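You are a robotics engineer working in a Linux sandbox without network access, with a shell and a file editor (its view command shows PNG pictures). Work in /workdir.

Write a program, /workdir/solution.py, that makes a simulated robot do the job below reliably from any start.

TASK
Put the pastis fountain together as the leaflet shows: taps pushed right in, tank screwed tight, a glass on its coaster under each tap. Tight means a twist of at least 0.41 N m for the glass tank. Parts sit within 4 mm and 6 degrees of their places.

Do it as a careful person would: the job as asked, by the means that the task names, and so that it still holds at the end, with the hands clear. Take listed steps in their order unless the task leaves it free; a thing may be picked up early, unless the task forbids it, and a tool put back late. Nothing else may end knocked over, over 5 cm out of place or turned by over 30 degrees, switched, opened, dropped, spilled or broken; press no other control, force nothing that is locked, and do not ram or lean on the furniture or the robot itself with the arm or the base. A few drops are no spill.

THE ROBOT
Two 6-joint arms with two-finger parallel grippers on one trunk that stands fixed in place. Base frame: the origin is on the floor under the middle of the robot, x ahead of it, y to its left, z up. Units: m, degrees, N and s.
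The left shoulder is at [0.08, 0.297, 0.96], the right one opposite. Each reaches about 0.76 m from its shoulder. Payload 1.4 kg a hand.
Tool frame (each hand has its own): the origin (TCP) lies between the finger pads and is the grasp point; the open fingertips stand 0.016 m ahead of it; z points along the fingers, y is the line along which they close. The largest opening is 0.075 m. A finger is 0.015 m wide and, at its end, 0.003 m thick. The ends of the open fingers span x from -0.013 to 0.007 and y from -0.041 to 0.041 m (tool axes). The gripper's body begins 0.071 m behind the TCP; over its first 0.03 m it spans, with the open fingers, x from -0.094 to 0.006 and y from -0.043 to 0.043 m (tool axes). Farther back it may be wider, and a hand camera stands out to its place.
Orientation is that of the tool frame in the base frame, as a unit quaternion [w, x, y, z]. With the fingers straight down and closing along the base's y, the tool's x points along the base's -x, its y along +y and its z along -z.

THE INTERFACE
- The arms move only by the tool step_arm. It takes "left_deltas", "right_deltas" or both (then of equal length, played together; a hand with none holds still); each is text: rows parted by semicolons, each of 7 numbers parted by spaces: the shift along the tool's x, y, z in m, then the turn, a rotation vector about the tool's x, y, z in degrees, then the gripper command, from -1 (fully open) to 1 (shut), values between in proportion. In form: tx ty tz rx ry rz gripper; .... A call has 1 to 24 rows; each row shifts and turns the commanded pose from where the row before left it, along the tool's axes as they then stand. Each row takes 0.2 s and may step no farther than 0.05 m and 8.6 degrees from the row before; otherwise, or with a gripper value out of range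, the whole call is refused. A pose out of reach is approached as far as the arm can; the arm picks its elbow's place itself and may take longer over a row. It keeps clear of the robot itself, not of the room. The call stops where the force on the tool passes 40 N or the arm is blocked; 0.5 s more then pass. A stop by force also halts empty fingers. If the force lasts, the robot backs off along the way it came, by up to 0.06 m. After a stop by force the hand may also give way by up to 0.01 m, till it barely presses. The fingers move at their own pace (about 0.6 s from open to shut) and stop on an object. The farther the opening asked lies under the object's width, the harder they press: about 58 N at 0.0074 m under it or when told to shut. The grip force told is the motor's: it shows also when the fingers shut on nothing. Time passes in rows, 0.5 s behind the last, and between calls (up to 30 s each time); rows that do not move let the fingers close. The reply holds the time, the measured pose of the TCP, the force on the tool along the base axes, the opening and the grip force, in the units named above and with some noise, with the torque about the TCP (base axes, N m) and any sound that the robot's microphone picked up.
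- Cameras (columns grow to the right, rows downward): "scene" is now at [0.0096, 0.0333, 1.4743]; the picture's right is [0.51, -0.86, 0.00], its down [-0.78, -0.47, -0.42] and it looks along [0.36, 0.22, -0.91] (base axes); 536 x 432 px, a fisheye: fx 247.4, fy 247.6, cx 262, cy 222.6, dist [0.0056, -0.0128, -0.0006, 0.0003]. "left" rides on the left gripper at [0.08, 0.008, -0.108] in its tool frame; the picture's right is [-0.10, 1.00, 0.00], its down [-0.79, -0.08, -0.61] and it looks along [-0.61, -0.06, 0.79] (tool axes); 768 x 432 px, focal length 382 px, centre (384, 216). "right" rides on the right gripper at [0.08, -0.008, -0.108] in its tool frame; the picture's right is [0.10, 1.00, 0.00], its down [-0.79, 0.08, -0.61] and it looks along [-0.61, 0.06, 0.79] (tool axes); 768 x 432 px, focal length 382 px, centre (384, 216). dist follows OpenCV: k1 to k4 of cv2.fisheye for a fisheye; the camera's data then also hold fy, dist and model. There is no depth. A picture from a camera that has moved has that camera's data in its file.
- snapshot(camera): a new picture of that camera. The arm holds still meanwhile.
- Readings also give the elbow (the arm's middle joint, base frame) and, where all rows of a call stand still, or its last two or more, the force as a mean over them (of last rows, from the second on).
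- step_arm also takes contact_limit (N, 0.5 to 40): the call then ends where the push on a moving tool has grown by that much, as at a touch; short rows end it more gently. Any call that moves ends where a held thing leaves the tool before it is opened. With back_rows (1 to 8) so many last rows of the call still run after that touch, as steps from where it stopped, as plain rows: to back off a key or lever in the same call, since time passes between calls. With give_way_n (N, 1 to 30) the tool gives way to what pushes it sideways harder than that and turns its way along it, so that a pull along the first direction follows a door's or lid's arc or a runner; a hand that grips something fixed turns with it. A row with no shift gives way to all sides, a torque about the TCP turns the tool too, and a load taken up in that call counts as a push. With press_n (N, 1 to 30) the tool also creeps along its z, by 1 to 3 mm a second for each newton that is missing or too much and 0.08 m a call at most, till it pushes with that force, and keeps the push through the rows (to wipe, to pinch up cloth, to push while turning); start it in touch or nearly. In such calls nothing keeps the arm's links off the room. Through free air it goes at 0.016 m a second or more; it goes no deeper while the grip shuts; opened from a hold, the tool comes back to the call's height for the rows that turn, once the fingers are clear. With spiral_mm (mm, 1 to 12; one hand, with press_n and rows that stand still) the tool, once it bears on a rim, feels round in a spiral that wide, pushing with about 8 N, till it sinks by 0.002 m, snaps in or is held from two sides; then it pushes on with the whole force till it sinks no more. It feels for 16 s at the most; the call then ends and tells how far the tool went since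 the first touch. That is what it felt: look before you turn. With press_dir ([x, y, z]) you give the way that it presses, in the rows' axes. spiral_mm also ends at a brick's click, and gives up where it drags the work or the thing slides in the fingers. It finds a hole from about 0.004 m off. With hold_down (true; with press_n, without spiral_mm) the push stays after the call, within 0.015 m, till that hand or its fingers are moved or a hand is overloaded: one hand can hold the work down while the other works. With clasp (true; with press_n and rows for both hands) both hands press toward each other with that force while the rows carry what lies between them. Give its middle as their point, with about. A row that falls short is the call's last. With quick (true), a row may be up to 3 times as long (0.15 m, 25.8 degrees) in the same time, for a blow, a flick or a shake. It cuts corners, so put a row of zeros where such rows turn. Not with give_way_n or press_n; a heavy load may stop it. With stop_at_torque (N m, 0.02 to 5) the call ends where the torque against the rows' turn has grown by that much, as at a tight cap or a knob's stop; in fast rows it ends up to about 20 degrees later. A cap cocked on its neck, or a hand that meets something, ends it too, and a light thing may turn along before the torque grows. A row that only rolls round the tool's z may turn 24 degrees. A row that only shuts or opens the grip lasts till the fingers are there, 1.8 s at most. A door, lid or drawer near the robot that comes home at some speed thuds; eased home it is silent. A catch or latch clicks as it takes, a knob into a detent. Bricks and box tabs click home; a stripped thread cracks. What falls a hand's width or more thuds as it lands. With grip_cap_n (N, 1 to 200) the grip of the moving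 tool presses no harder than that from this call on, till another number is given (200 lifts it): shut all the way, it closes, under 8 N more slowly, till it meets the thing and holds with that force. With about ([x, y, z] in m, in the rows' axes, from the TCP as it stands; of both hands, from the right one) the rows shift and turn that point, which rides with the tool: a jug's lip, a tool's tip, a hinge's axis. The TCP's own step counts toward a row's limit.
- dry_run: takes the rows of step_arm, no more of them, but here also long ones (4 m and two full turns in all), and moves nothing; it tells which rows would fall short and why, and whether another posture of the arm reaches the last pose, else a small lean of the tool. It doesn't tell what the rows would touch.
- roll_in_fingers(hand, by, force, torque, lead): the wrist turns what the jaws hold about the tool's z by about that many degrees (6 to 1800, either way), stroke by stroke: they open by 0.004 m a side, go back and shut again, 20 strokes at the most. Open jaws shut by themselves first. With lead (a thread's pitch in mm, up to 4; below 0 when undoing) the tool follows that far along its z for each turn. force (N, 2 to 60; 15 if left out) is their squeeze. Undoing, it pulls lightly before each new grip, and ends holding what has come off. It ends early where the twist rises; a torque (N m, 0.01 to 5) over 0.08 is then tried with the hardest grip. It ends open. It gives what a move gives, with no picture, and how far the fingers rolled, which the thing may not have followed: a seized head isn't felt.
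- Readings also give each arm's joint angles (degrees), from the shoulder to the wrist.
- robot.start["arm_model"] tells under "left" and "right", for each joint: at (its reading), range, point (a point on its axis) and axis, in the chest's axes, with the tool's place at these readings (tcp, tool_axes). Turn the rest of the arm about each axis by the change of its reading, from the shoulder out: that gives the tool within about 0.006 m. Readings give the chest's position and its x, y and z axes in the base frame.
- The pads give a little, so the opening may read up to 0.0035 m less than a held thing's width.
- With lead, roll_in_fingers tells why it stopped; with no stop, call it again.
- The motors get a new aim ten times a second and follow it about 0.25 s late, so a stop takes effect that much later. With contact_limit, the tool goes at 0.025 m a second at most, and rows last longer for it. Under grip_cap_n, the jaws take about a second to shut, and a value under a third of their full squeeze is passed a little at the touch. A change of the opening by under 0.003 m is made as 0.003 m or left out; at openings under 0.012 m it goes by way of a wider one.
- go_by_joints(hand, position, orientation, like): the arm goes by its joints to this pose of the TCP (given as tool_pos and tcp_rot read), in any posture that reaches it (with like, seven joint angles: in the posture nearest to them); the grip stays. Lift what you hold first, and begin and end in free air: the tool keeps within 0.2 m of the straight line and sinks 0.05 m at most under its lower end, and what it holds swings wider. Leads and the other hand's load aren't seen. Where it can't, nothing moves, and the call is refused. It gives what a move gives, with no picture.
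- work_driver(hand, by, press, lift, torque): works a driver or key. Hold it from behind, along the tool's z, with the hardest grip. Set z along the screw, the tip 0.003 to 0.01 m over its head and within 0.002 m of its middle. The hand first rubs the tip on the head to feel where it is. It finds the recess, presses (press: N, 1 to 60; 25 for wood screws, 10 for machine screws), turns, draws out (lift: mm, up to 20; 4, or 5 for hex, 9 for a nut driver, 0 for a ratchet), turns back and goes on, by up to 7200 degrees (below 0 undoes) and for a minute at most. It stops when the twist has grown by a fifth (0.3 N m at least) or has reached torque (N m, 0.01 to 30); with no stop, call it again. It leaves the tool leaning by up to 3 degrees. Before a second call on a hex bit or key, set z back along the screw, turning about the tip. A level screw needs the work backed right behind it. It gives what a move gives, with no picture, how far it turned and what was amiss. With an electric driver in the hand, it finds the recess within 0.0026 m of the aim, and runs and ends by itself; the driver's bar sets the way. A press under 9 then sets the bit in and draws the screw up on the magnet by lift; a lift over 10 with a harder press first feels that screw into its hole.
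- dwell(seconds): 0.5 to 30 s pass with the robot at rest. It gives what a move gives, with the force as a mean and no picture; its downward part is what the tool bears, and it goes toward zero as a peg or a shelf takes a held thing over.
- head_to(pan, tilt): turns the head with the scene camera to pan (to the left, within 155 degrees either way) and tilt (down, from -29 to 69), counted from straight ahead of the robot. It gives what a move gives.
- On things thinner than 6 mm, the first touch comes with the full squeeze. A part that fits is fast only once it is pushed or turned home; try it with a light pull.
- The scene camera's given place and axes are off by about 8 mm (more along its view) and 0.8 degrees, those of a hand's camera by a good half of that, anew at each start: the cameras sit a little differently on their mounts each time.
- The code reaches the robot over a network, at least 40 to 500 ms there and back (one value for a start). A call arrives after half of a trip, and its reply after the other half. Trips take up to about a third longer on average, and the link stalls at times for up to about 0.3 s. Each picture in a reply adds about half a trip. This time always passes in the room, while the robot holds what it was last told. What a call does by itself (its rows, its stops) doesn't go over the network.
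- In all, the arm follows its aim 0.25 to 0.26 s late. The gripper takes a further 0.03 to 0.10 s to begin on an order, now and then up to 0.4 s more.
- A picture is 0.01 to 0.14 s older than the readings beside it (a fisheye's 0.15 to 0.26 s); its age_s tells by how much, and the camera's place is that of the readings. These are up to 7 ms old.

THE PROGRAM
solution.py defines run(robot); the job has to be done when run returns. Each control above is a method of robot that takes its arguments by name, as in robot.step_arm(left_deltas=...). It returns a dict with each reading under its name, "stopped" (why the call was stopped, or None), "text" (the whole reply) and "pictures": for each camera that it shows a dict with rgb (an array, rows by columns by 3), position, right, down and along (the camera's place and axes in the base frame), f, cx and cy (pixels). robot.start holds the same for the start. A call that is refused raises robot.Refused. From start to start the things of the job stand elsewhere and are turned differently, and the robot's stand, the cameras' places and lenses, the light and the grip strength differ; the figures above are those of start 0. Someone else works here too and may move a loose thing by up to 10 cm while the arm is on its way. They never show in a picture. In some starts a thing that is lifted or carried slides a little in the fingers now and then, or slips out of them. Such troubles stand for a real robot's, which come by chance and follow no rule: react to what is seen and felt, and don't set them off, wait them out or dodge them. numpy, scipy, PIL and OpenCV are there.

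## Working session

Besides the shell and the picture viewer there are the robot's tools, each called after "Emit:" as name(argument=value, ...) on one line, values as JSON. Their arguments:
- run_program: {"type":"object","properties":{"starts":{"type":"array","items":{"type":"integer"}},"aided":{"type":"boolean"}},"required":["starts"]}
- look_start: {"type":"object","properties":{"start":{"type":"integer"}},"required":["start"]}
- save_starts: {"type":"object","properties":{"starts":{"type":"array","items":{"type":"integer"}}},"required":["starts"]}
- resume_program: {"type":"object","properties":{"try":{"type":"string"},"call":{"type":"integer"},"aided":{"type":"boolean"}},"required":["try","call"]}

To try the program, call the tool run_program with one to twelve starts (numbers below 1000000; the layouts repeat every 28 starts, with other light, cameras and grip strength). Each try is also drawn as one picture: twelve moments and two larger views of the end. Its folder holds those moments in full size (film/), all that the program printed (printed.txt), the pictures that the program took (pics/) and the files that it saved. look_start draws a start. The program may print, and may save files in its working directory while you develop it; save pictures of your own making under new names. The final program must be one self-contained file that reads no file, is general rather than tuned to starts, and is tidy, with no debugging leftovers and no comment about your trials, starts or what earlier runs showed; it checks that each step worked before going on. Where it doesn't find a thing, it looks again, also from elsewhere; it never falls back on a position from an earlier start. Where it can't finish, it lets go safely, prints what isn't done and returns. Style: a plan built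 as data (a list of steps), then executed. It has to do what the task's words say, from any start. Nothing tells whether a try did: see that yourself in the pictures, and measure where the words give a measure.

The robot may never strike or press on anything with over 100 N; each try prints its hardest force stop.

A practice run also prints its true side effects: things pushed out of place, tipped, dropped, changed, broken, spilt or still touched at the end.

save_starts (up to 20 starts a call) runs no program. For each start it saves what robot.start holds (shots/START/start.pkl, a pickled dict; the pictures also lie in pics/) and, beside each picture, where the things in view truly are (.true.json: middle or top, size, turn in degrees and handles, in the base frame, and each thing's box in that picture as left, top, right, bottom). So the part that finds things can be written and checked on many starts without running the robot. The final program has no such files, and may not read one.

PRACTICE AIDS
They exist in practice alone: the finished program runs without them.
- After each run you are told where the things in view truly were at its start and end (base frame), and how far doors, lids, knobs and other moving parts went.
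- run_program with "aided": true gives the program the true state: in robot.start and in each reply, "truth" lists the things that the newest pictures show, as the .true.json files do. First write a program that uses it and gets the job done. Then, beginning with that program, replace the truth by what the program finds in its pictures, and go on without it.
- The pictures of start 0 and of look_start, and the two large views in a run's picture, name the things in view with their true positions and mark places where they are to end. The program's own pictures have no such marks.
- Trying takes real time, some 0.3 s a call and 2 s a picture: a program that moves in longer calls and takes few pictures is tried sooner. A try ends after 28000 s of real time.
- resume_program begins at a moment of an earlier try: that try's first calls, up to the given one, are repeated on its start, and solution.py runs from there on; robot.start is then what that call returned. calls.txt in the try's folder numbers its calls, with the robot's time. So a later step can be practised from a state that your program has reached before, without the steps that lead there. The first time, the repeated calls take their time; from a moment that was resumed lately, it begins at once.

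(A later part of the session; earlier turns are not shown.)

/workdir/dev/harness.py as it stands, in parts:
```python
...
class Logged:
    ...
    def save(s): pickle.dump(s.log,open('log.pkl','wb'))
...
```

```bash
cd /workdir && cat src/p9_job.py
```

```text
# ---------------------------------------------------------------- looking and handling

DOUBT = np.array([0.003, 0.003, 0.0018, 0.7, 0.7, 2])  # of the place of a thing that stands: m and degrees


class Workman:
    """The skills that the steps are made of."""

    def __init__(self, robot):
        self.rig = Rig(robot)
        self.room = Room(self.rig.arms)
        self.lost = []  # things that have to be looked for

    # moving about

    def other(self, arm):
        return self.rig.arms[OTHER[arm.hand]]

    def move(self, arm, tool):
        ends = np.array([arm.joints, arm.chain.solve(tool)])
        self.rig.follow(arm, self.room.way(arm, ends, arm.width, arm.load and (arm.load.kind, arm.load.hold)))

    def park(self, arm):
        parked = mirrored(arm.hand, *PARKED)
        if arm.load:
            parked = pose(parked[:3, 3], spin([0, 0, yaw_of(parked) - yaw_of(arm.tool)]) @ arm.tool[:3, :3])
        if distance(arm.tool, parked) > 0.03:
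            self.move(arm, parked)

    # looking

    def survey(self, kinds, change):
        """Looks over the table with both hands from changed outlooks, calibrates the arms and finds the parts."""
        views = []
        for arm in self.rig.arms.values():
            self.rig.line(self.other(arm), mirrored(OTHER[arm.hand], *PARKED), 0.03)
            for outlook in SURVEY:
                self.rig.line(arm, mirrored(arm.hand, *np.add(outlook, change)), 0.03)
                views.append(self.rig.picture(arm))
        self.rig.line(arm, mirrored(arm.hand, *PARKED), 0.03)
        calibrate(views, {hand: fit_mount([view for view in views if view.arm.hand == hand]) for hand in HANDS})
        self.room.board, things = find_parts(kinds, views)
        self.room.things = things + [Thing(kind, self.room.board @ place) for kind, place in FITTINGS]

    def screens(self, *things):
        return [solid for other in self.room.things if other not in things and other.kind.mass
                and np.linalg.norm(other.middle - things[0].middle) < 0.2 for solid in other.solids]

    def refit(self, things, views, doubt=DOUBT, axes=np.eye(3), least=0.6, far=True):
        """Corrects the places of things that stand still, as one body.

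        doubt is given along and about some axes, and least is the share of its usual clarity that the fit must have.
        If far, a poor fit is tried again from farther off.
        """
        first, level = things[0], np.eye(4)
        if tilt_of(inverse(self.room.board) @ first.place) < 4:
            lean = spin(np.degrees(np.cross(first.place[:3, 2], self.room.board[:3, 2])))
            level = pose(first.middle, lean) @ pose(-first.middle)
        else:
            doubt = np.maximum(doubt, [0, 0, 0, 3, 3, 0])
        fits = (refine([solid for thing in things for solid in thing.solids], level, views, doubt * widen, 16 * widen,
                       pose(first.middle, axes), self.screens(*things)) for widen in (1, 2.5))
        fit, fair = next(fits), 0.7 * first.clarity
        if far and fit.support < fair and (wide := next(fits)).support > max(fit.support + 0.08, fair):
            fit = wide
        if fit.support < least * first.clarity:
            raise Missing(first)
        for thing in things:
            thing.place = fit.place @ thing.place

    def refit_load(self, arm, view):
        """Corrects the pose of the thing in a hand, which may have slid; returns False if other things hide it."""
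        thing = arm.load
        screens, points = self.screens(thing), thing.outline(view.eye)
        if view.sees(points, screens).sum() < 0.8 * view.sees(points).sum():
            return False
        doubt = np.array([0.002, 0.0005, 0.002, 1.5, 4, 2] if view.arm is arm else [0.002, 0.002, 0.002, 2, 3, 2])
        pad = arm.tool @ thing.grip.pad
        close, wide = (refine(thing.shape, thing.place, [view], doubt * widen, 14 * widen, pad, screens)
                       for widen in (1, 3))
        fit = wide if wide.support > close.support + 0.04 else close
        if fit.support < 0.45 * thing.clarity:
            raise Trouble(f"the {thing.kind.name} does not show in the hand")
        thing.place, thing.hold = fit.place, inverse(arm.tool) @ fit.place
        return True

    def posts(self, arm, things, way, beside):
        """Tool poses that show things from the side of a way, their costs and their lines of sight.

        They keep clear of some postures of the other arm.
        """
        middle, view, screens = things[0].middle, copy.copy(arm.view), self.screens(*things)
        for screen in screens:
            screen.clear = False  # what lies behind glass shows poorly
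        choices = itertools.product(range(-30, 151, 15), (0.08, 0.11, 0.14, 0.18), (15, 30, 45, 60))
        tools = np.array([pose(middle) @ turn_z(SIDE[arm.hand] * -heading) @ shift(-back, 0, 0.035) @ pointing(0, lean)
                          for heading, back, lean in choices])
        sights = middle - (tools @ arm.mount)[:, :3, 3]
        costs = strain(arm, tools, 0, self.room, beside=beside)
        costs += 20 * np.linalg.norm(sights, axis=1) + 4 * abs(unit(sights) @ way)
        for index in np.flatnonzero(np.isfinite(costs)):
            view.camera, view.width = tools[index] @ arm.mount, FULL_OPENING
            costs[index] += sum(6 * (1 - view.sees(thing.outline(view.eye), screens).mean()) for thing in things)
        return tools, costs, unit(sights)

    def watch(self, things, way, beside=()):
        """Pictures of things from the side of a way, by a free hand that stays where it took the last one.

        Given the postures that the other arm will work in, a first picture from elsewhere tells the distance.
        """
        choices = [(arm, *self.posts(arm, things, way, beside)) for arm in self.rig.arms.values() if arm.load is None]
        arm, tools, costs, sights = min(choices, key=lambda own: own[2].min())
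        if not np.isfinite(costs.min()):
            raise Trouble(f"the {things[0].kind.name} cannot be seen from the side")
        chosen = [np.argmin(costs)]
        if len(beside):
            costs = self.posts(arm, things, way, beside[:1])[1] + np.where(sights @ sights[chosen[0]] < 0.6, 0, np.inf)
            chosen = [np.argmin(costs)] * bool(np.isfinite(costs.min())) + chosen
        else:
            self.park(self.other(arm))
        return [self.picture_from(arm, tools[index]) for index in chosen]

    def picture_from(self, arm, tool):
        self.move(arm, tool)
        if arm.opening != FULL_OPENING:
            self.rig.fingers(arm, FULL_OPENING)
        return self.rig.picture(arm)

    def overlook(self, point, heading):
        """A picture of a point from well above, by a free hand that points about along a heading; None if none can."""
        choices = np.array(list(itertools.product(range(-60, 61, 20), (-10, 5, 20, 35), (0.2, 0.26, 0.32))))
        tools = np.array([pose(point) @ pointing(heading + turn, lean) @ shift(0.44 * back + 0.03, 0, -back)
                          for turn, lean, back in choices])
        own = abs(choices[:, 0]) / 20 + 20 * choices[:, 2] + np.where(tools[:, 2, 3] < BOARD_HEIGHT + 0.175, np.inf, 0)
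        arms = [arm for arm in self.rig.arms.values() if arm.load is None]
        costs = np.array([own + strain(arm, tools, 0, self.room) for arm in arms])
        if not np.isfinite(costs).any():
            return None
        arm, tool = arms[costs.min(1).argmin()], tools[costs.min(0).argmin()]
        self.park(self.other(arm))
        return self.picture_from(arm, tool)

    def overlooks(self, points, headings):
        views = [self.overlook(point, heading) for point, heading in zip(points, itertools.cycle(headings))]
        return [view for view in views if view]

    def find(self, thing):
        """Looks for a thing that was missed: where it was, near there, then all over the board.

        What is found at a new place has to show again in fresh pictures.
        """
        board, kind = self.room.board, thing.kind
        others = [own for own in self.room.things if own not in self.lost and own.hold is None]
        was = carry(inverse(board), thing.middle)
        last = was * [1, 1, 0]
        spots = grid((-0.25, 0.22), (-0.55, 0.55), 0.005)
        solids = [solid for own in others for solid in own.solids]
        free, open_above = (gap(solids, carry(board, np.insert(spots, 2, height + 0.005, axis=1))) > 0
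                            for height in (0, FOOT_TOP))
        around = [last + [x, y, 0] for x, y in ((-0.07, 0.07), (0.07, 0.07), (0.07, -0.07), (-0.07, -0.07))]
        everywhere = np.insert(grid((-0.08, 0.09), (-0.42, 0.43), 0.14), 2, 0, axis=1)
        views = []
        if was[2] > 0.1:
            with contextlib.suppress(Trouble):
                views = self.watch([thing], UP)
        for points, reach, least in (([was] * 3, 0.13, 0.68), (around, 0.2, 0.62), (everywhere, 1.0, 0.55)):
            views += self.overlooks(carry(board, np.array(points)), (-55, 0, 55))
            for place in (thing.place, thing.origin):
                middle = carry(place, kind.middle)
                fit = refine(thing.shape, place, nearest_views(views, middle), [0.003] * 3 + [2] * 3, 10, pose(middle),
                             self.screens(thing))
                if fit.sureness > 0.68 * thing.clarity:
                    thing.place, thing.clarity = fit.place, 0.8 * thing.clarity
                    return
            near = np.linalg.norm(spots - last[:2], axis=1) < reach
            grounds = [(board, spots[near & free]), (board @ shift(z=FOOT_TOP), spots[near & ~free & open_above])]
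            fits = loose_fits(kind, 1, grounds, views, others)
            if kind is not FOOT and not pick_out([kind], fits, others, 0.9):
                fits += askew_fits(kind, board, spots[near], views, others)
            for found in pick_out([kind] * 2, fits, others, least):
                taken = self.overlooks([found.middle] * 2, (30, -30))
                fit = refine(found.shape, found.place, taken, [0.002] * 3 + [2] * 3, 8, pose(found.middle),
                             self.screens(found, thing))
                if fit.sureness > 0.5 * kind.clarity:
                    thing.place, thing.on_stand = found.place, False
                    return
                views += taken
        raise Trouble(f"the {kind.name} cannot be found")

    # handling

    def grasp(self, hold):
        arm, thing, grip = hold.arm, hold.thing, hold.grip
        self.park(self.other(arm))
        self.rig.fingers(arm, grip.opening)
        for turn in range(3):
            short = thing.place @ hold.tool @ shift(z=-STAND_OFF)
            if turn == 0 or distance(arm.tool, short) > 0.006:
                self.move(arm, short)
                self.refit([thing], [self.rig.picture(arm)])
        goal = thing.place @ hold.tool
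        self.rig.line(arm, goal, 0.015)
        self.rig.settle(arm, goal, goal[:3, 1], tolerance=0.0011)
        if distance(arm.tool, goal) < 0.003 + 0.05 * grip.width:
            self.rig.fingers(arm, 0, grip.force)
        if not -0.005 < arm.width - grip.width < 0.003:
            self.release(arm, grip)
            raise Missing(thing)
        off = inverse(arm.tool) @ goal
        arm.load, thing.grip, thing.on_stand, thing.origin = thing, grip, False, thing.place
        thing.hold = shift(off[0, 3], 0, off[2, 3]) @ inverse(hold.tool)

    def take(self, hold, way_out):
        self.grasp(hold)
        self.rig.line(hold.arm, displaced(hold.arm.tool, way_out), 0.012)
        self.refit_load(hold.arm, self.rig.picture(hold.arm))

    def release(self, arm, grip):
        if arm.load:
            arm.unload()
        self.rig.fingers(arm, grip.opening)
        self.rig.line(arm, arm.tool @ shift(z=-STAND_OFF), 0.015)

    def lower(self, arm, goal, way_out, force):
        """Moves the tool to a pose against a way out, or until its load is stopped, and presses there."""
        for _ in range(20):
            left = (arm.tool - goal)[:3, 3] @ way_out
            self.rig.line(arm, displaced(goal, way_out * max(left - 0.013, -0.0012)), 0.005, push=0)
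            if not 0.0005 < (arm.tool - goal)[:3, 3] @ way_out < left - 0.001:
                break
        self.shove(arm, way_out, force)

    def shove(self, arm, way_out, force):
        """Presses the thing in a hand against a way out until it yields no more, and eases off."""
        with contextlib.suppress(Stopped):
            for _ in range(4):
                before = arm.tool
                self.rig.press(arm, -force * way_out, arm.load.place[:3, 3])
                if distance(arm.tool, before) < 0.002:
                    break
        self.rig.press(arm)

    def turn_for(self, arm, step, seat):
        return best_turn(self.room, arm, (arm.load.kind, arm.load.hold), arm.load.grip.opening, step, seat)

    def set_down(self, arm, place):
        """Stands the thing in a hand on the board."""
        thing = arm.load
        thing.hold = thing.hold @ inverse(self.turn_for(arm, ON_BOARD, place))
        self.move(arm, shift(z=LIFT) @ place @ inverse(thing.hold))
        self.refit_load(arm, self.rig.picture(arm))
        self.lower(arm, place @ inverse(thing.hold), UP, 1.0)
        self.release(arm, thing.grip)
        self.refit([thing], [self.rig.picture(arm)], 1.6 * DOUBT)

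    def transfer(self, thing, place):
        """Moves a thing to a place on the board."""
        hold = best_hold(self.room, thing, ON_BOARD, place)
        self.take(hold, LIFT * UP)
        self.set_down(hold.arm, place)

    def stage(self, thing, step, seat):
        """Moves a thing to where it is easier to bring to a seat, if that helps; returns whether it can get there."""
        cost, place = stopover(self.room, thing, step, seat)
        if place is not None:
            self.transfer(thing, place)
        return np.isfinite(cost)

    def tip_over(self, thing):
        """Lets a thing that lies on one side fall on the other; it then has to be looked for."""
        place = tipping_place(self.room, thing)
        self.stage(thing, ON_BOARD, place)
        self.transfer(thing, place)

    def set_aside(self, arm):
        """Puts the thing in a hand on a free spot of the board nearby, unless it already rests on the board."""
        thing = arm.load
        if self.room.height_of(thing) < 0.003:
            self.release(arm, thing.grip)
            raise Missing(thing, "had to be let go")
        for stances in (lying(thing) or standing(thing), every_way(pose(rotation=thing.place[:3, :3]))):
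            places, costs = spare_places(self.room, thing, stances)
            tools = places[:, None] @ thing.kind.turns @ inverse(thing.hold)
            costs += strain(arm, tools, LIFT * UP, self.room, thing.grip.opening).min(1)
            if np.isfinite(costs.min()):
                return self.set_down(arm, places[np.argmin(costs)])
        raise Trouble(f"the {thing.kind.name} cannot be put down as it is held")
< truncated lines 290-454 >
...(Insertion):
    """An insertion that is home when, after a first stroke of screwing, the thread holds against a light pull."""

    screwing = None

    def probe_for(self, attempt):
        """The watching camera tells distance least well, so after a miss the part is offered nearer or farther."""
        toward = carry(inverse(self.job.seat(self.step)), self.watcher.view.eye)
        return unit(square_to(toward, self.step.out)) * (0, 0.002, -0.002, 0.001)[attempt % 4]

    def is_home(self, attempt):
        if not super().is_home(attempt):
            return False
        arm, step = self.arm, self.step
        self.screwing = Screwing(self.rig, arm, step, self.job.seat(step))
        self.screwing.stroke()
        self.rig.line(arm, displaced(arm.tool, 0.009 * UP), 0.005, push=0)
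        self.look()
        if self.job.offset(step)[0] > step.thread + 0.0025:
            return False
        self.job.shove(arm, UP, step.force)
        self.look()
        return True


# ---------------------------------------------------------------- the job

SURVEY_CHANGES = [(0, 0, 0, 0, 0), (0.04, 0.02, -0.01, -10, 0), (0.01, -0.04, 0.02, 12, 4)]
TRIES = 6


class Job(Workman):
    """Carries out the steps of a plan."""

    def __init__(self, robot, plan):
        super().__init__(robot)
        self.plan, self.done = plan, []
        self.parts = {}  # the thing that was chosen for each step
        self.setbacks = collections.Counter()
        self.doubtful = []  # done steps whose parts may have been knocked

    # parts and their seats

    def seat(self, step):
        return self.parts[step.base].place @ step.seat

    def way_out(self, step):
        return self.seat(step)[:3, :3] @ step.out

    def offset(self, step):
        """How far a step's part is out of its seat, aside of it and turned from it."""
        error = inverse(self.seat(step)) @ self.parts[step].place
        away = carry(error, step.nose) - step.nose
        turned = min(angle_between(error, turn) for turn in step.kind.turns) if step.kind.period else tilt_of(error)
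        return away @ step.out, np.linalg.norm(square_to(away, step.out)), turned

    def at_seat(self, step):
        out, aside, _ = self.offset(step)
        return -0.006 < out < step.hover and aside < 0.012

    def lodged(self, step):
        """Whether a step's part sits in its seat so deep that it must not be pulled, only driven farther."""
        return (step in self.parts and self.parts[step].hold is None and self.at_seat(step)
                and self.offset(step)[0] < step.thread + max(step.depth / 2, 0.003))

    def carry_along(self, step, offset, besides=()):
        """Shifts the places of all that is assembled, and of a step's part unless it is held."""
        for thing in {self.parts[own] for own in (*self.done, step)}:
            if thing not in besides and thing.hold is None:
                thing.place = displaced(thing.place, offset)

    def sight(self, step, views, same_distance=False, far=True):
        """Corrects the place of all that is assembled from what pictures show around a step's seat."""
        marks, before = [self.parts[own] for own in step.marks], self.seat(step)
        doubt = DOUBT * [0.05 if same_distance else 1, 1, 1, 1, 1, 1]
        bearing = np.degrees(np.arctan2(*(marks[0].middle - views[-1].eye)[1::-1]))
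        self.refit(marks, views, doubt, spin(bearing * UP), 0.48, far)
        self.carry_along(step, (self.seat(step) - before)[:3, 3], marks)

    def check(self, step, view):
        """Raises unless a picture shows a step's part in its seat."""
        thing, doubt = self.parts[step], np.array([0.002, 0.002, 0.0012, 2, 2, 2])
        if step.action is not Job.fit and self.lodged(step):
            thing.place = self.seat(step) @ pose(step.out * self.offset(step)[0] / 2)
            doubt[:3] = 0.0004 + 0.003 * step.out
        if step.thread:
            self.refit([self.parts[step.base], thing], [view], least=0.48)
        self.sight(step, [view], bool(step.thread))
        self.refit([thing], [view], doubt, self.seat(step)[:3, :3], 0.48)
        out, aside, turned = self.offset(step)
        lenience = 0.0004 * self.setbacks[step]
        if out > step.proud + lenience or aside > step.slack + 0.0015 + lenience / 2 or turned > 5.5:
            raise Trouble(f"the {step.kind.name} is not in its seat")
        if step.snug:
            thing.place = self.seat(step)
        elif thing.kind.period:
            thing.place = min(thing.place @ thing.kind.turns, key=lambda own: angle_between(own, self.seat(step)))

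    def verify(self, step, arm):
        """Checks a step from where the hand that did it stands; if that shows too little or a fault, from the side."""
        things, way_out = [self.parts[step.base], self.parts[step]], self.way_out(step)
        square = abs(unit(self.seat(step)[:3, 3] - (arm.tool @ arm.mount)[:3, 3]) @ way_out) < 0.3
        if square or step.action is Job.fit:
            with contextlib.suppress(Trouble):
                return self.check(step, self.rig.picture(arm))
        return self.check(step, self.watch(things, way_out)[0])

    # getting hold of a step's part

    def choose(self, step):
        if step not in self.parts or distance(self.parts[step].place, self.seat(step)) > 0.08:
            self.parts.pop(step, None)
            steps = [own for own in self.plan if own.kind is step.kind and own not in self.parts]
            things = [thing for thing in self.room.all_of(step.kind) if thing not in self.parts.values()]
            self.parts[step] = best_part(self.room, things, steps, self.parts[self.plan[0]].place)
        return self.parts[step]

    def free_hands(self):
        for arm in self.rig.arms.values():
            if arm.load:
                self.set_aside(arm)

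    def fetch(self, step):
        """Gets a step's part into a hand; returns that arm and the turn in which to seat the part.

        After every other setback a part that is still held is put down and taken afresh.
        """
        for arm in self.rig.arms.values():
            if arm.load and arm.load is self.parts.get(step) and self.setbacks[step] % 2:
                with contextlib.suppress(Trouble):
                    self.park(self.other(arm))
                    return arm, self.turn_for(arm, step, self.seat(step))
        self.free_hands()
        thing = self.choose(step)
        if not self.at_seat(step) and not self.stage(thing, step, self.seat(step)) and thing.kind is TAP:
            self.tip_over(thing)
        hold = best_hold(self.room, thing, step, self.seat(step))
        self.take(hold, self.way_out(step) * step.hover if self.at_seat(step) else LIFT * UP)
        return hold.arm, self.turn_for(hold.arm, step, self.seat(step))

    def grasp_in_place(self, step):
        self.free_hands()
        hold = hold_in_place(self.room, self.parts[step], step)
        self.grasp(hold)
        return hold.arm

    # the actions of the plan

    def stand(self, step):
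        """Stands the foot where the hands can do the later steps."""
        self.free_hands()
        self.parts = {step: self.room.all_of(FOOT)[0]}
        for thing, place in arrangement(self.room, self.plan[1:]):
            self.transfer(thing, place)

    def fit(self, step):
        """Takes a part and puts it on its seat."""
        arm, turn = self.fetch(step)
        Insertion(self, arm, step, turn, arm).run()
        self.release(arm, arm.load.grip)
        self.verify(step, arm)

    def plug(self, step):
        """Takes a tap and pushes it right in."""
        if self.lodged(step):
            arm = self.grasp_in_place(step)
            self.shove(arm, self.way_out(step), step.force)
        else:
            arm, turn = self.fetch(step)
            Insertion(self, arm, step, turn, arm).run()
        self.release(arm, arm.load.grip)
        self.verify(step, arm)

    def screw(self, step):
        """Takes the tank, sets it on the thread while the other hand's camera watches, and turns it tight."""
        if self.lodged(step):
            arm = self.grasp_in_place(step)
            screwing = Screwing(self.rig, arm, step, self.seat(step))
        else:
            arm, turn = self.fetch(step)
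            seated = self.seat(step) @ turn
            sweep = np.array([seated @ turn_z(-share * step.sweep) @ inverse(arm.load.hold) for share in (0, 0.5, 1)])
            postures = [arm.joints, *arm.chain.solve(sweep)]
            self.sight(step, self.watch([self.parts[step.base], Thing(step.kind, seated)], UP, postures))
            threading = Threading(self, arm, step, turn, self.other(arm))
            threading.run()
            screwing = threading.screwing
        tight = screwing.tighten()
        self.release(arm, screwing.grip)
        self.verify(step, arm)
        if not tight:
            raise Trouble(f"the {step.kind.name} does not get tight")

    # running the plan

    def look_over(self):
        """Surveys the table, and again from other outlooks while something is not found."""
        for change in SURVEY_CHANGES[:-1]:
            with contextlib.suppress(Trouble):
                return self.survey([step.kind for step in self.plan], change)
        return self.survey([step.kind for step in self.plan], SURVEY_CHANGES[-1])

    def riders(self, thing):
        """The steps that have put parts on a thing, or on those parts."""
        found = []
        for step in self.done:
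            if step.base and self.parts[step.base] in [thing, *(self.parts[own] for own in found)]:
                found.append(step)
        return found

    def regain(self, thing):
        """Finds a lost thing. If it moved, the parts on it are lost too; if it fell hard, it may have hit others."""
        before, riders = thing.place, self.riders(thing)
        self.lost += [self.parts[step] for step in riders if self.parts[step] not in self.lost]
        self.find(thing)
        if thing.kind.period:
            thing.place = min(thing.place @ thing.kind.turns, key=lambda own: angle_between(own, before))
        self.lost.remove(thing)
        stayed = distance(thing.place, before) < 0.008
        if stayed and thing in map(self.parts.get, self.done[1:]):
            thing.place = before
        for step in riders:
            self.parts[step].place = self.seat(step)
            if stayed:
                self.lost.remove(self.parts[step])
        if thing.kind is FOOT and not riders:
            self.done = []
        elif not stayed and thing.kind.mass >= GLASS.mass and before[2, 3] > self.room.board[2, 3] + 0.01:
            self.doubtful = [step for step in self.done[1:] if not self.riders(self.parts[step])]

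    def review(self, step):
        """Sees from the side how a done step's part sits now."""
        views = self.watch([self.parts[step], self.parts[step.base]], self.way_out(step))
        self.sight(step, views)
        self.refit([self.parts[step]], views, least=0.48)

    def recover(self):
        """Gets empty hands clear, finds what is lost and takes back the steps that no longer hold."""
        for arm in self.rig.arms.values():
            if arm.load is None and arm.opening == 0:
                self.rig.fingers(arm, min(arm.width + 0.02, FULL_OPENING))
                with contextlib.suppress(Trouble):
                    self.rig.line(arm, arm.tool @ shift(z=-STAND_OFF))
        while self.lost or self.doubtful:
            if self.lost:
                self.regain(self.lost[0])
            elif (step := self.doubtful.pop()) in self.done:
                self.review(step)
            self.done = [step for step in self.done
                         if not step.base or (self.at_seat(step) and self.offset(step)[2] < 10)]

    def perform(self, step):
        self.recover()
        if step is not self.next_step():
            return
        places = {self.parts[own]: self.parts[own].place for own in self.done}
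        try:
            step.action(self, step)
        except Missing as missing:
            if missing.thing in places:  # the last sightings of it may have been false
                self.carry_along(step, (places[missing.thing] - missing.thing.place)[:3, 3])
            raise
        self.done.append(step)

    def next_step(self):
        return next((step for step in self.plan if step not in self.done), None)

    def work(self):
        self.look_over()
        while step := self.next_step():
            try:
                self.perform(step)
            except (Trouble, ValueError) as trouble:
                self.setbacks[step] += 1
                if self.setbacks[step] == TRIES:
                    raise Trouble(trouble) from trouble
                if isinstance(trouble, Missing) and trouble.thing not in self.lost:
                    self.lost.append(trouble.thing)
                elif len(step.marks) > 1 and self.setbacks[step] == 2:
                    self.doubtful.append(step.base)

    def leave(self):
        """Puts down whatever is held and draws the hands back."""
        for arm in self.rig.arms.values():
            for put_down in (self.set_aside, self.set_aside, self.let_down, self.let_down):
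                with contextlib.suppress(Trouble, ValueError):
                    if arm.load:
                        put_down(arm)
                    self.park(arm)

    def run(self):
        try:
            self.work()
        except Trouble as trouble:
            print(f"Stopped because {trouble}.")
            print("Not done:", ", ".join(step.name for step in self.plan if step not in self.done))
        else:
            print("The fountain is assembled.")
        if self.room.board is not None:
            self.leave()


def leaflet():
    """The steps of the leaflet, in its order."""
    foot = Step("foot", Job.stand, FOOT)
    coasters = [Step(f"{name} coaster", Job.fit, COASTER, foot, shift(x, 0, FOOT_TOP), depth=0.001, slack=0.002)
                for name, x in (("first", 0.072), ("second", -0.072))]
    glasses = [Step(f"{name} glass", Job.fit, GLASS, coaster, shift(z=0.004), depth=0.01, slack=0.0018, landmark=foot)
               for name, coaster in zip(("first", "second"), coasters)]
    block = Step("tap block", Job.fit, BLOCK, foot, shift(z=0.122), depth=0.017, force=3)
    taps = [Step(f"{name} tap", Job.plug, TAP, block, turn_z(yaw) @ shift(0.028, 0, 0.012), depth=0.017, force=8,
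                 out=(1, 0, 0), proud=0.0016) for name, yaw in (("first", 0), ("second", 180))]
    seal = Step("seal", Job.fit, SEAL, block, shift(z=0.027), depth=0.013)
    tank = Step("tank", Job.screw, TANK, block, shift(z=0.0314), depth=0.003, slack=0.004, thread=0.0075, sweep=75)
    sieve = Step("sieve", Job.fit, SIEVE, tank, shift(z=0.071), depth=0.029, snug=True)
    lid = Step("lid", Job.fit, LID, sieve, shift(z=0.0365), depth=0.0065, landmark=tank)
    return [foot, *coasters, *glasses, block, *taps, seal, tank, sieve, lid]


def run(robot):
    Job(robot, leaflet()).run()
```

```bash
cd /workdir && cat > dev/mont.py <<'EOF'
import sys, glob, os
from PIL import Image, ImageDraw
run, a, b = sys.argv[1], int(sys.argv[2]), int(sys.argv[3])
fs = sorted(glob.glob(f"/workdir/runs/{run}/pics/*.png"), key=lambda f: int(os.path.basename(f).split("_")[0]))
fs = fs[a:b] if b else fs[a:]
W, H, C = 384, 216, 5
im = Image.new("RGB", (W * C, H * ((len(fs) + C - 1) // C)))
for i, f in enumerate(fs):
    p = Image.open(f).convert("RGB").resize((W, H))
    ImageDraw.Draw(p).text((3, 3), os.path.basename(f), fill=(255, 255, 0))
    im.paste(p, (i % C * W, i // C * H))
im.save("/workdir/dev/b.png")
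EOF
python3 dev/mont.py 041_start1009 -60 -25
```

```text
(no output)
```

View /workdir/dev/b.png

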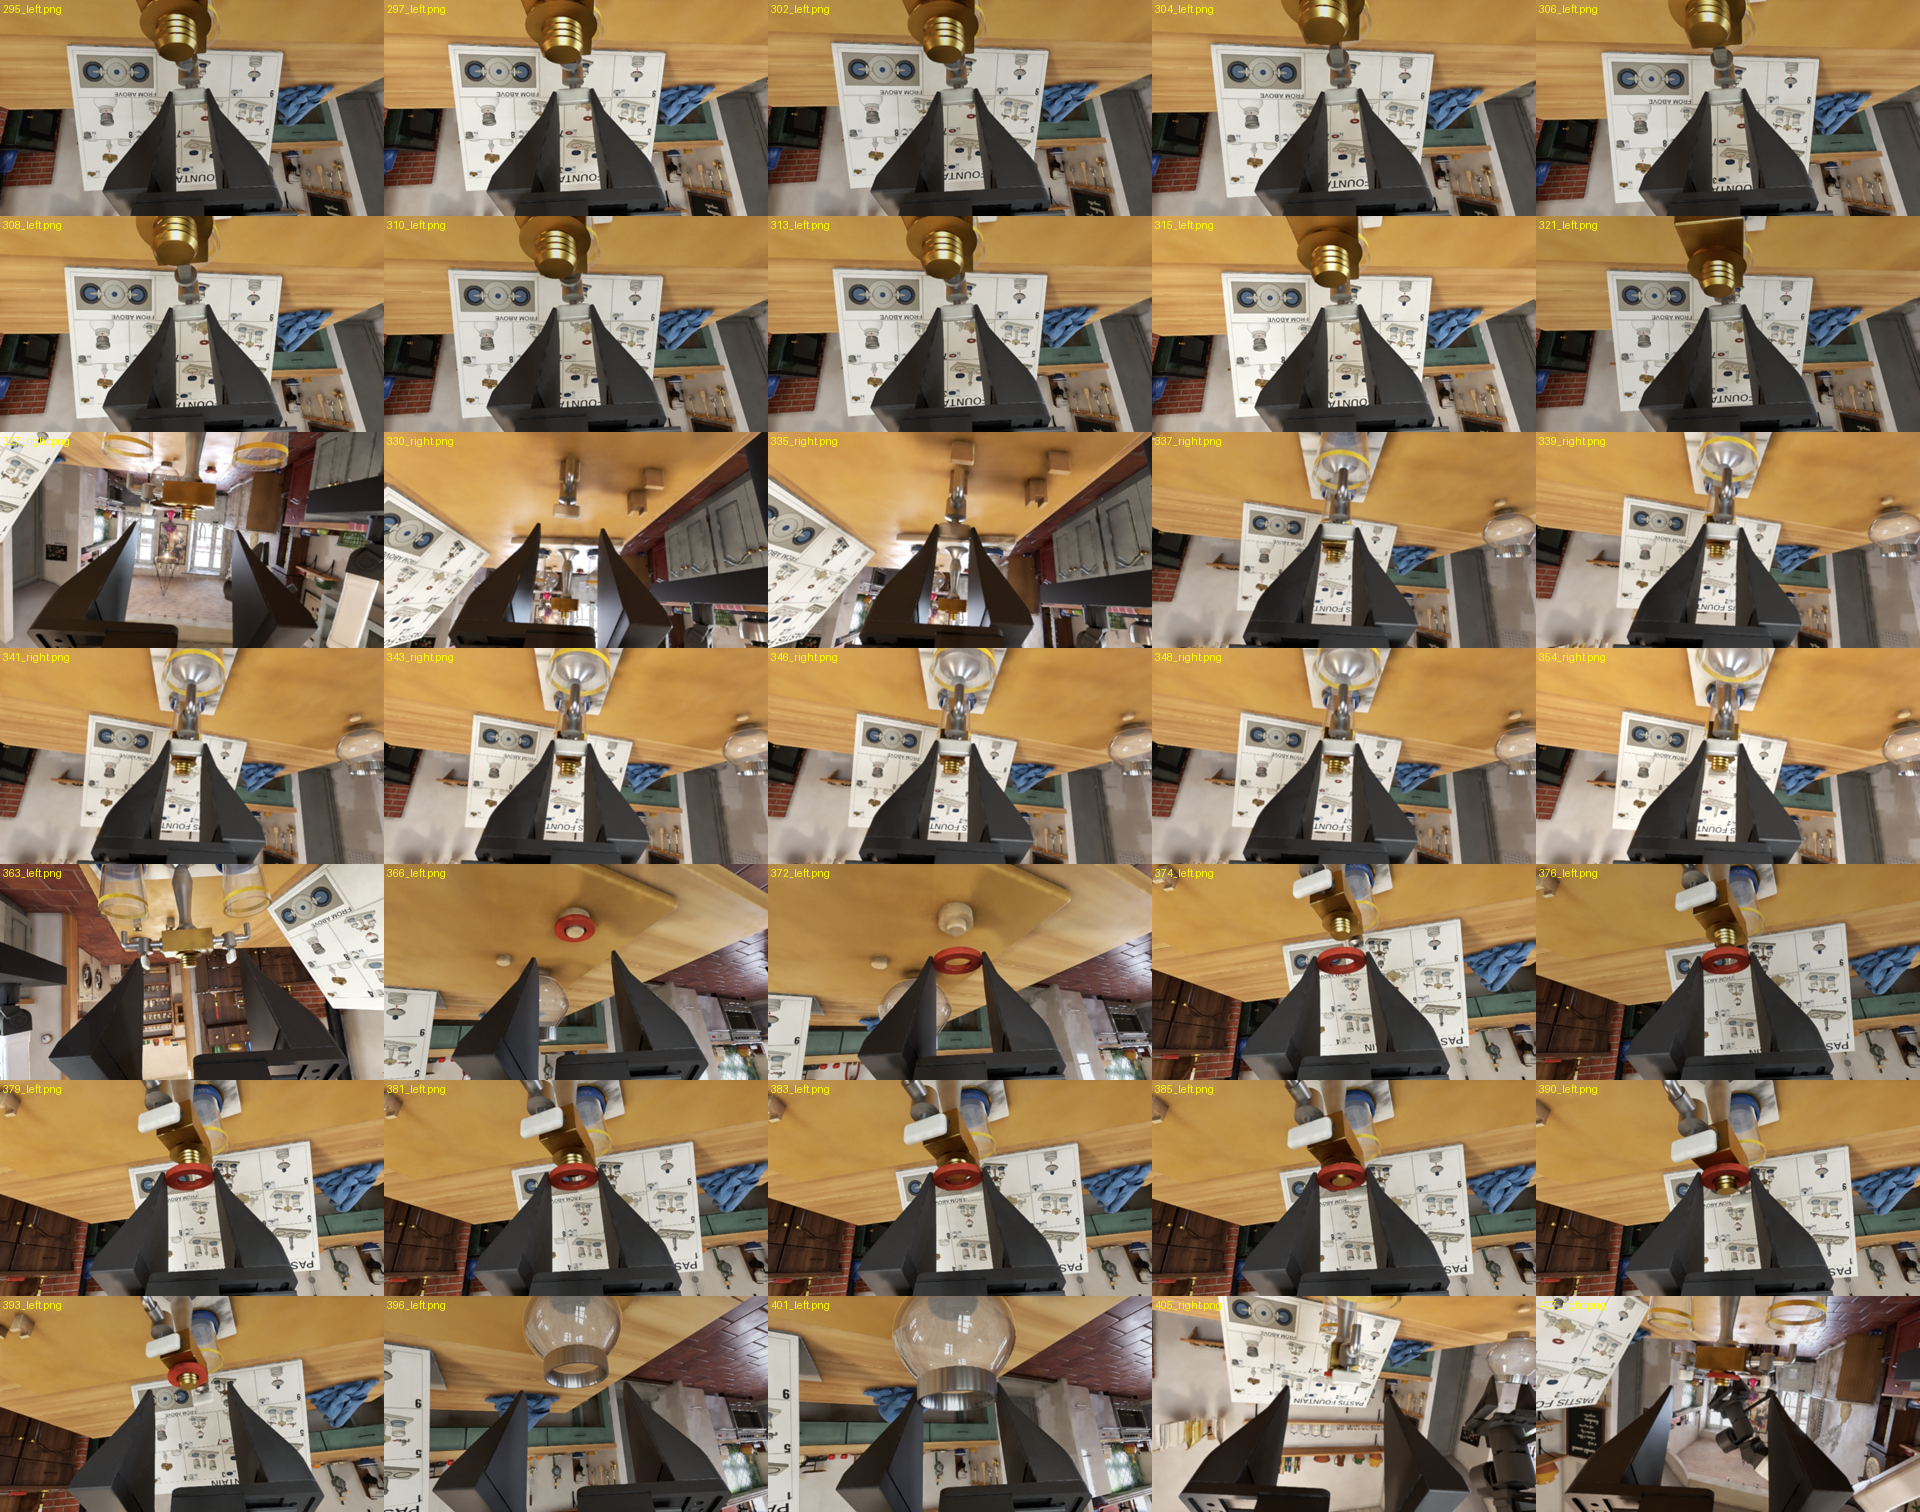

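```bash
cd /workdir && cat runs/041_start1009/pics/363_left.json; cat > dev/after.py <<'EOF'
import sys, glob, os, json
import numpy as np
from PIL import Image, ImageDraw
runs = sorted(glob.glob(f"/workdir/runs/{sys.argv[1]}_start*"))
runs = [r for r in runs if len(sys.argv) < 4 or r.split("start")[-1] in sys.argv[3:]]
k = int(sys.argv[2])
W, H, C = 768, 432, 2
im = Image.new("RGB", (W * C, H * ((len(runs) + C - 1) // C)))
for i, run in enumerate(runs):
    fs = sorted(glob.glob(f"{run}/pics/*.png"), key=lambda f: int(os.path.basename(f).split("_")[0]))
    n = [int(os.path.basename(f).split("_")[0]) for f in fs]
    j = int(np.argmax(np.diff(n))) + 1 + k
    p = Image.open(fs[j]).convert("RGB").rotate(180)
    ImageDraw.Draw(p).text((3, 3), run[-4:] + " " + os.path.basename(fs[j]), fill=(255, 255, 0))
    im.paste(p, (i % C * W, i // C * H))
im.save("/workdir/dev/b.png")
EOF
python3 dev/after.py 041 1
```

```text
{"position": [0.4552, 0.327, 0.9363], "right": [0.9753, 0.2202, -0.0192], "down": [0.0402, -0.0915, 0.995], "along": [0.2173, -0.9712, -0.0981], "f": 382.2, "cx": 384.0, "cy": 216.0, "age_s": 0.041}
```

View /workdir/dev/b.png

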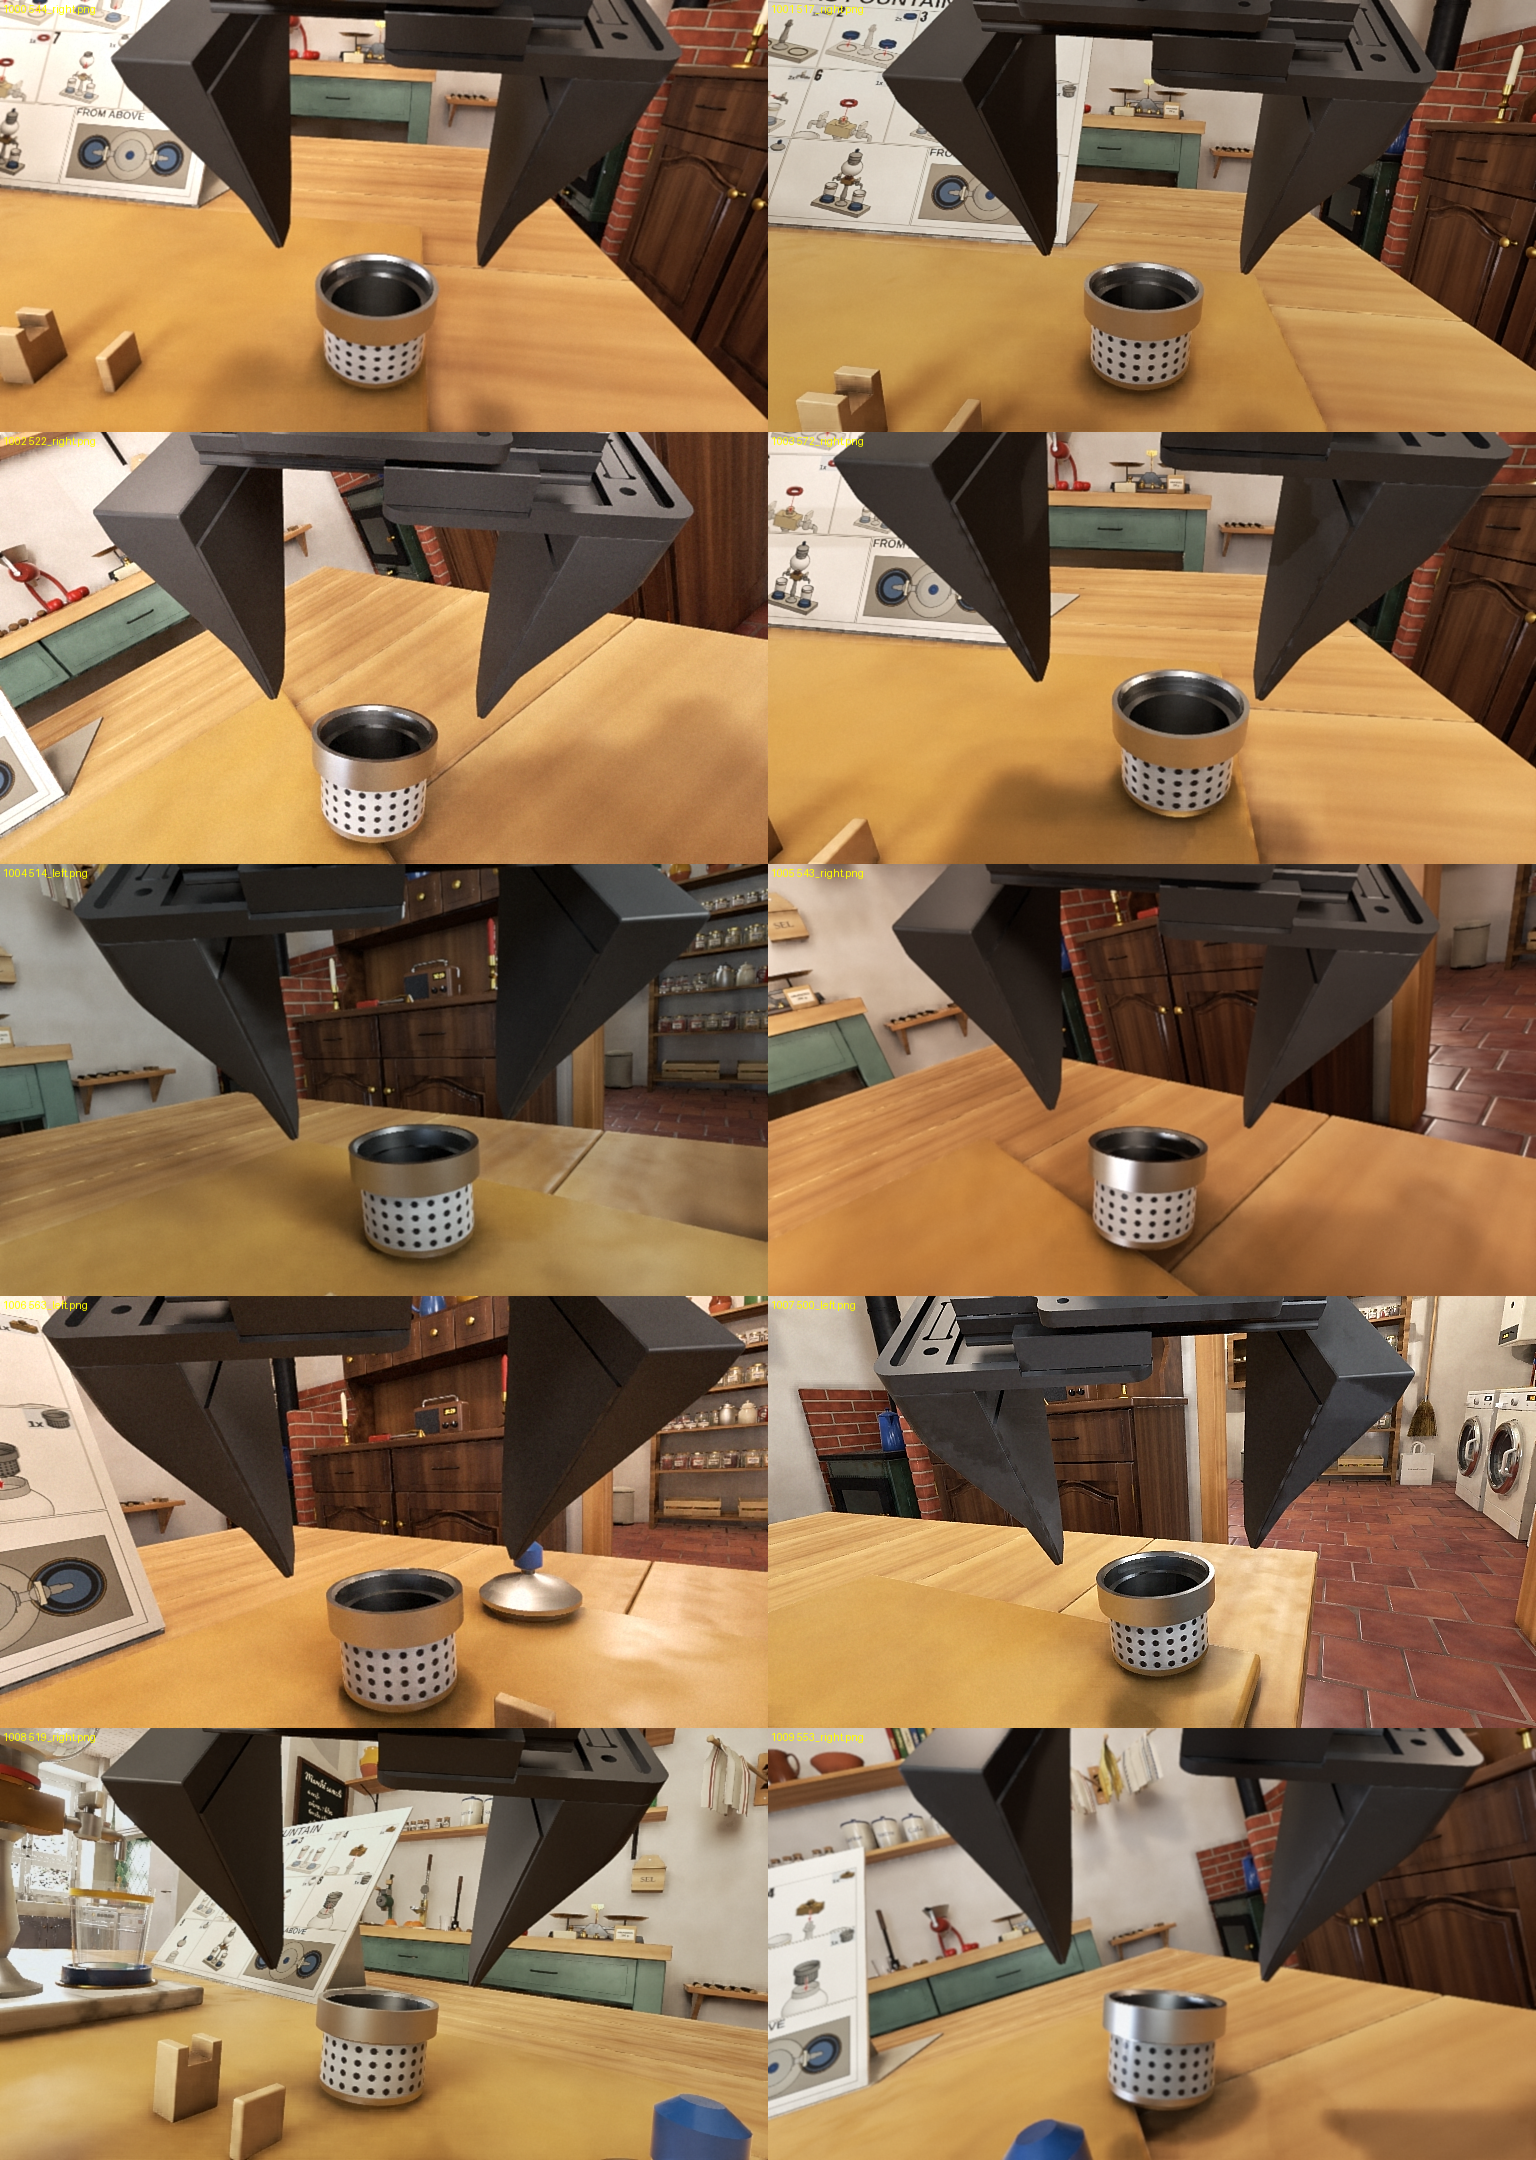

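```bash
cd /workdir && python3 dev/after.py 041 0
```

```text
(no output)
```

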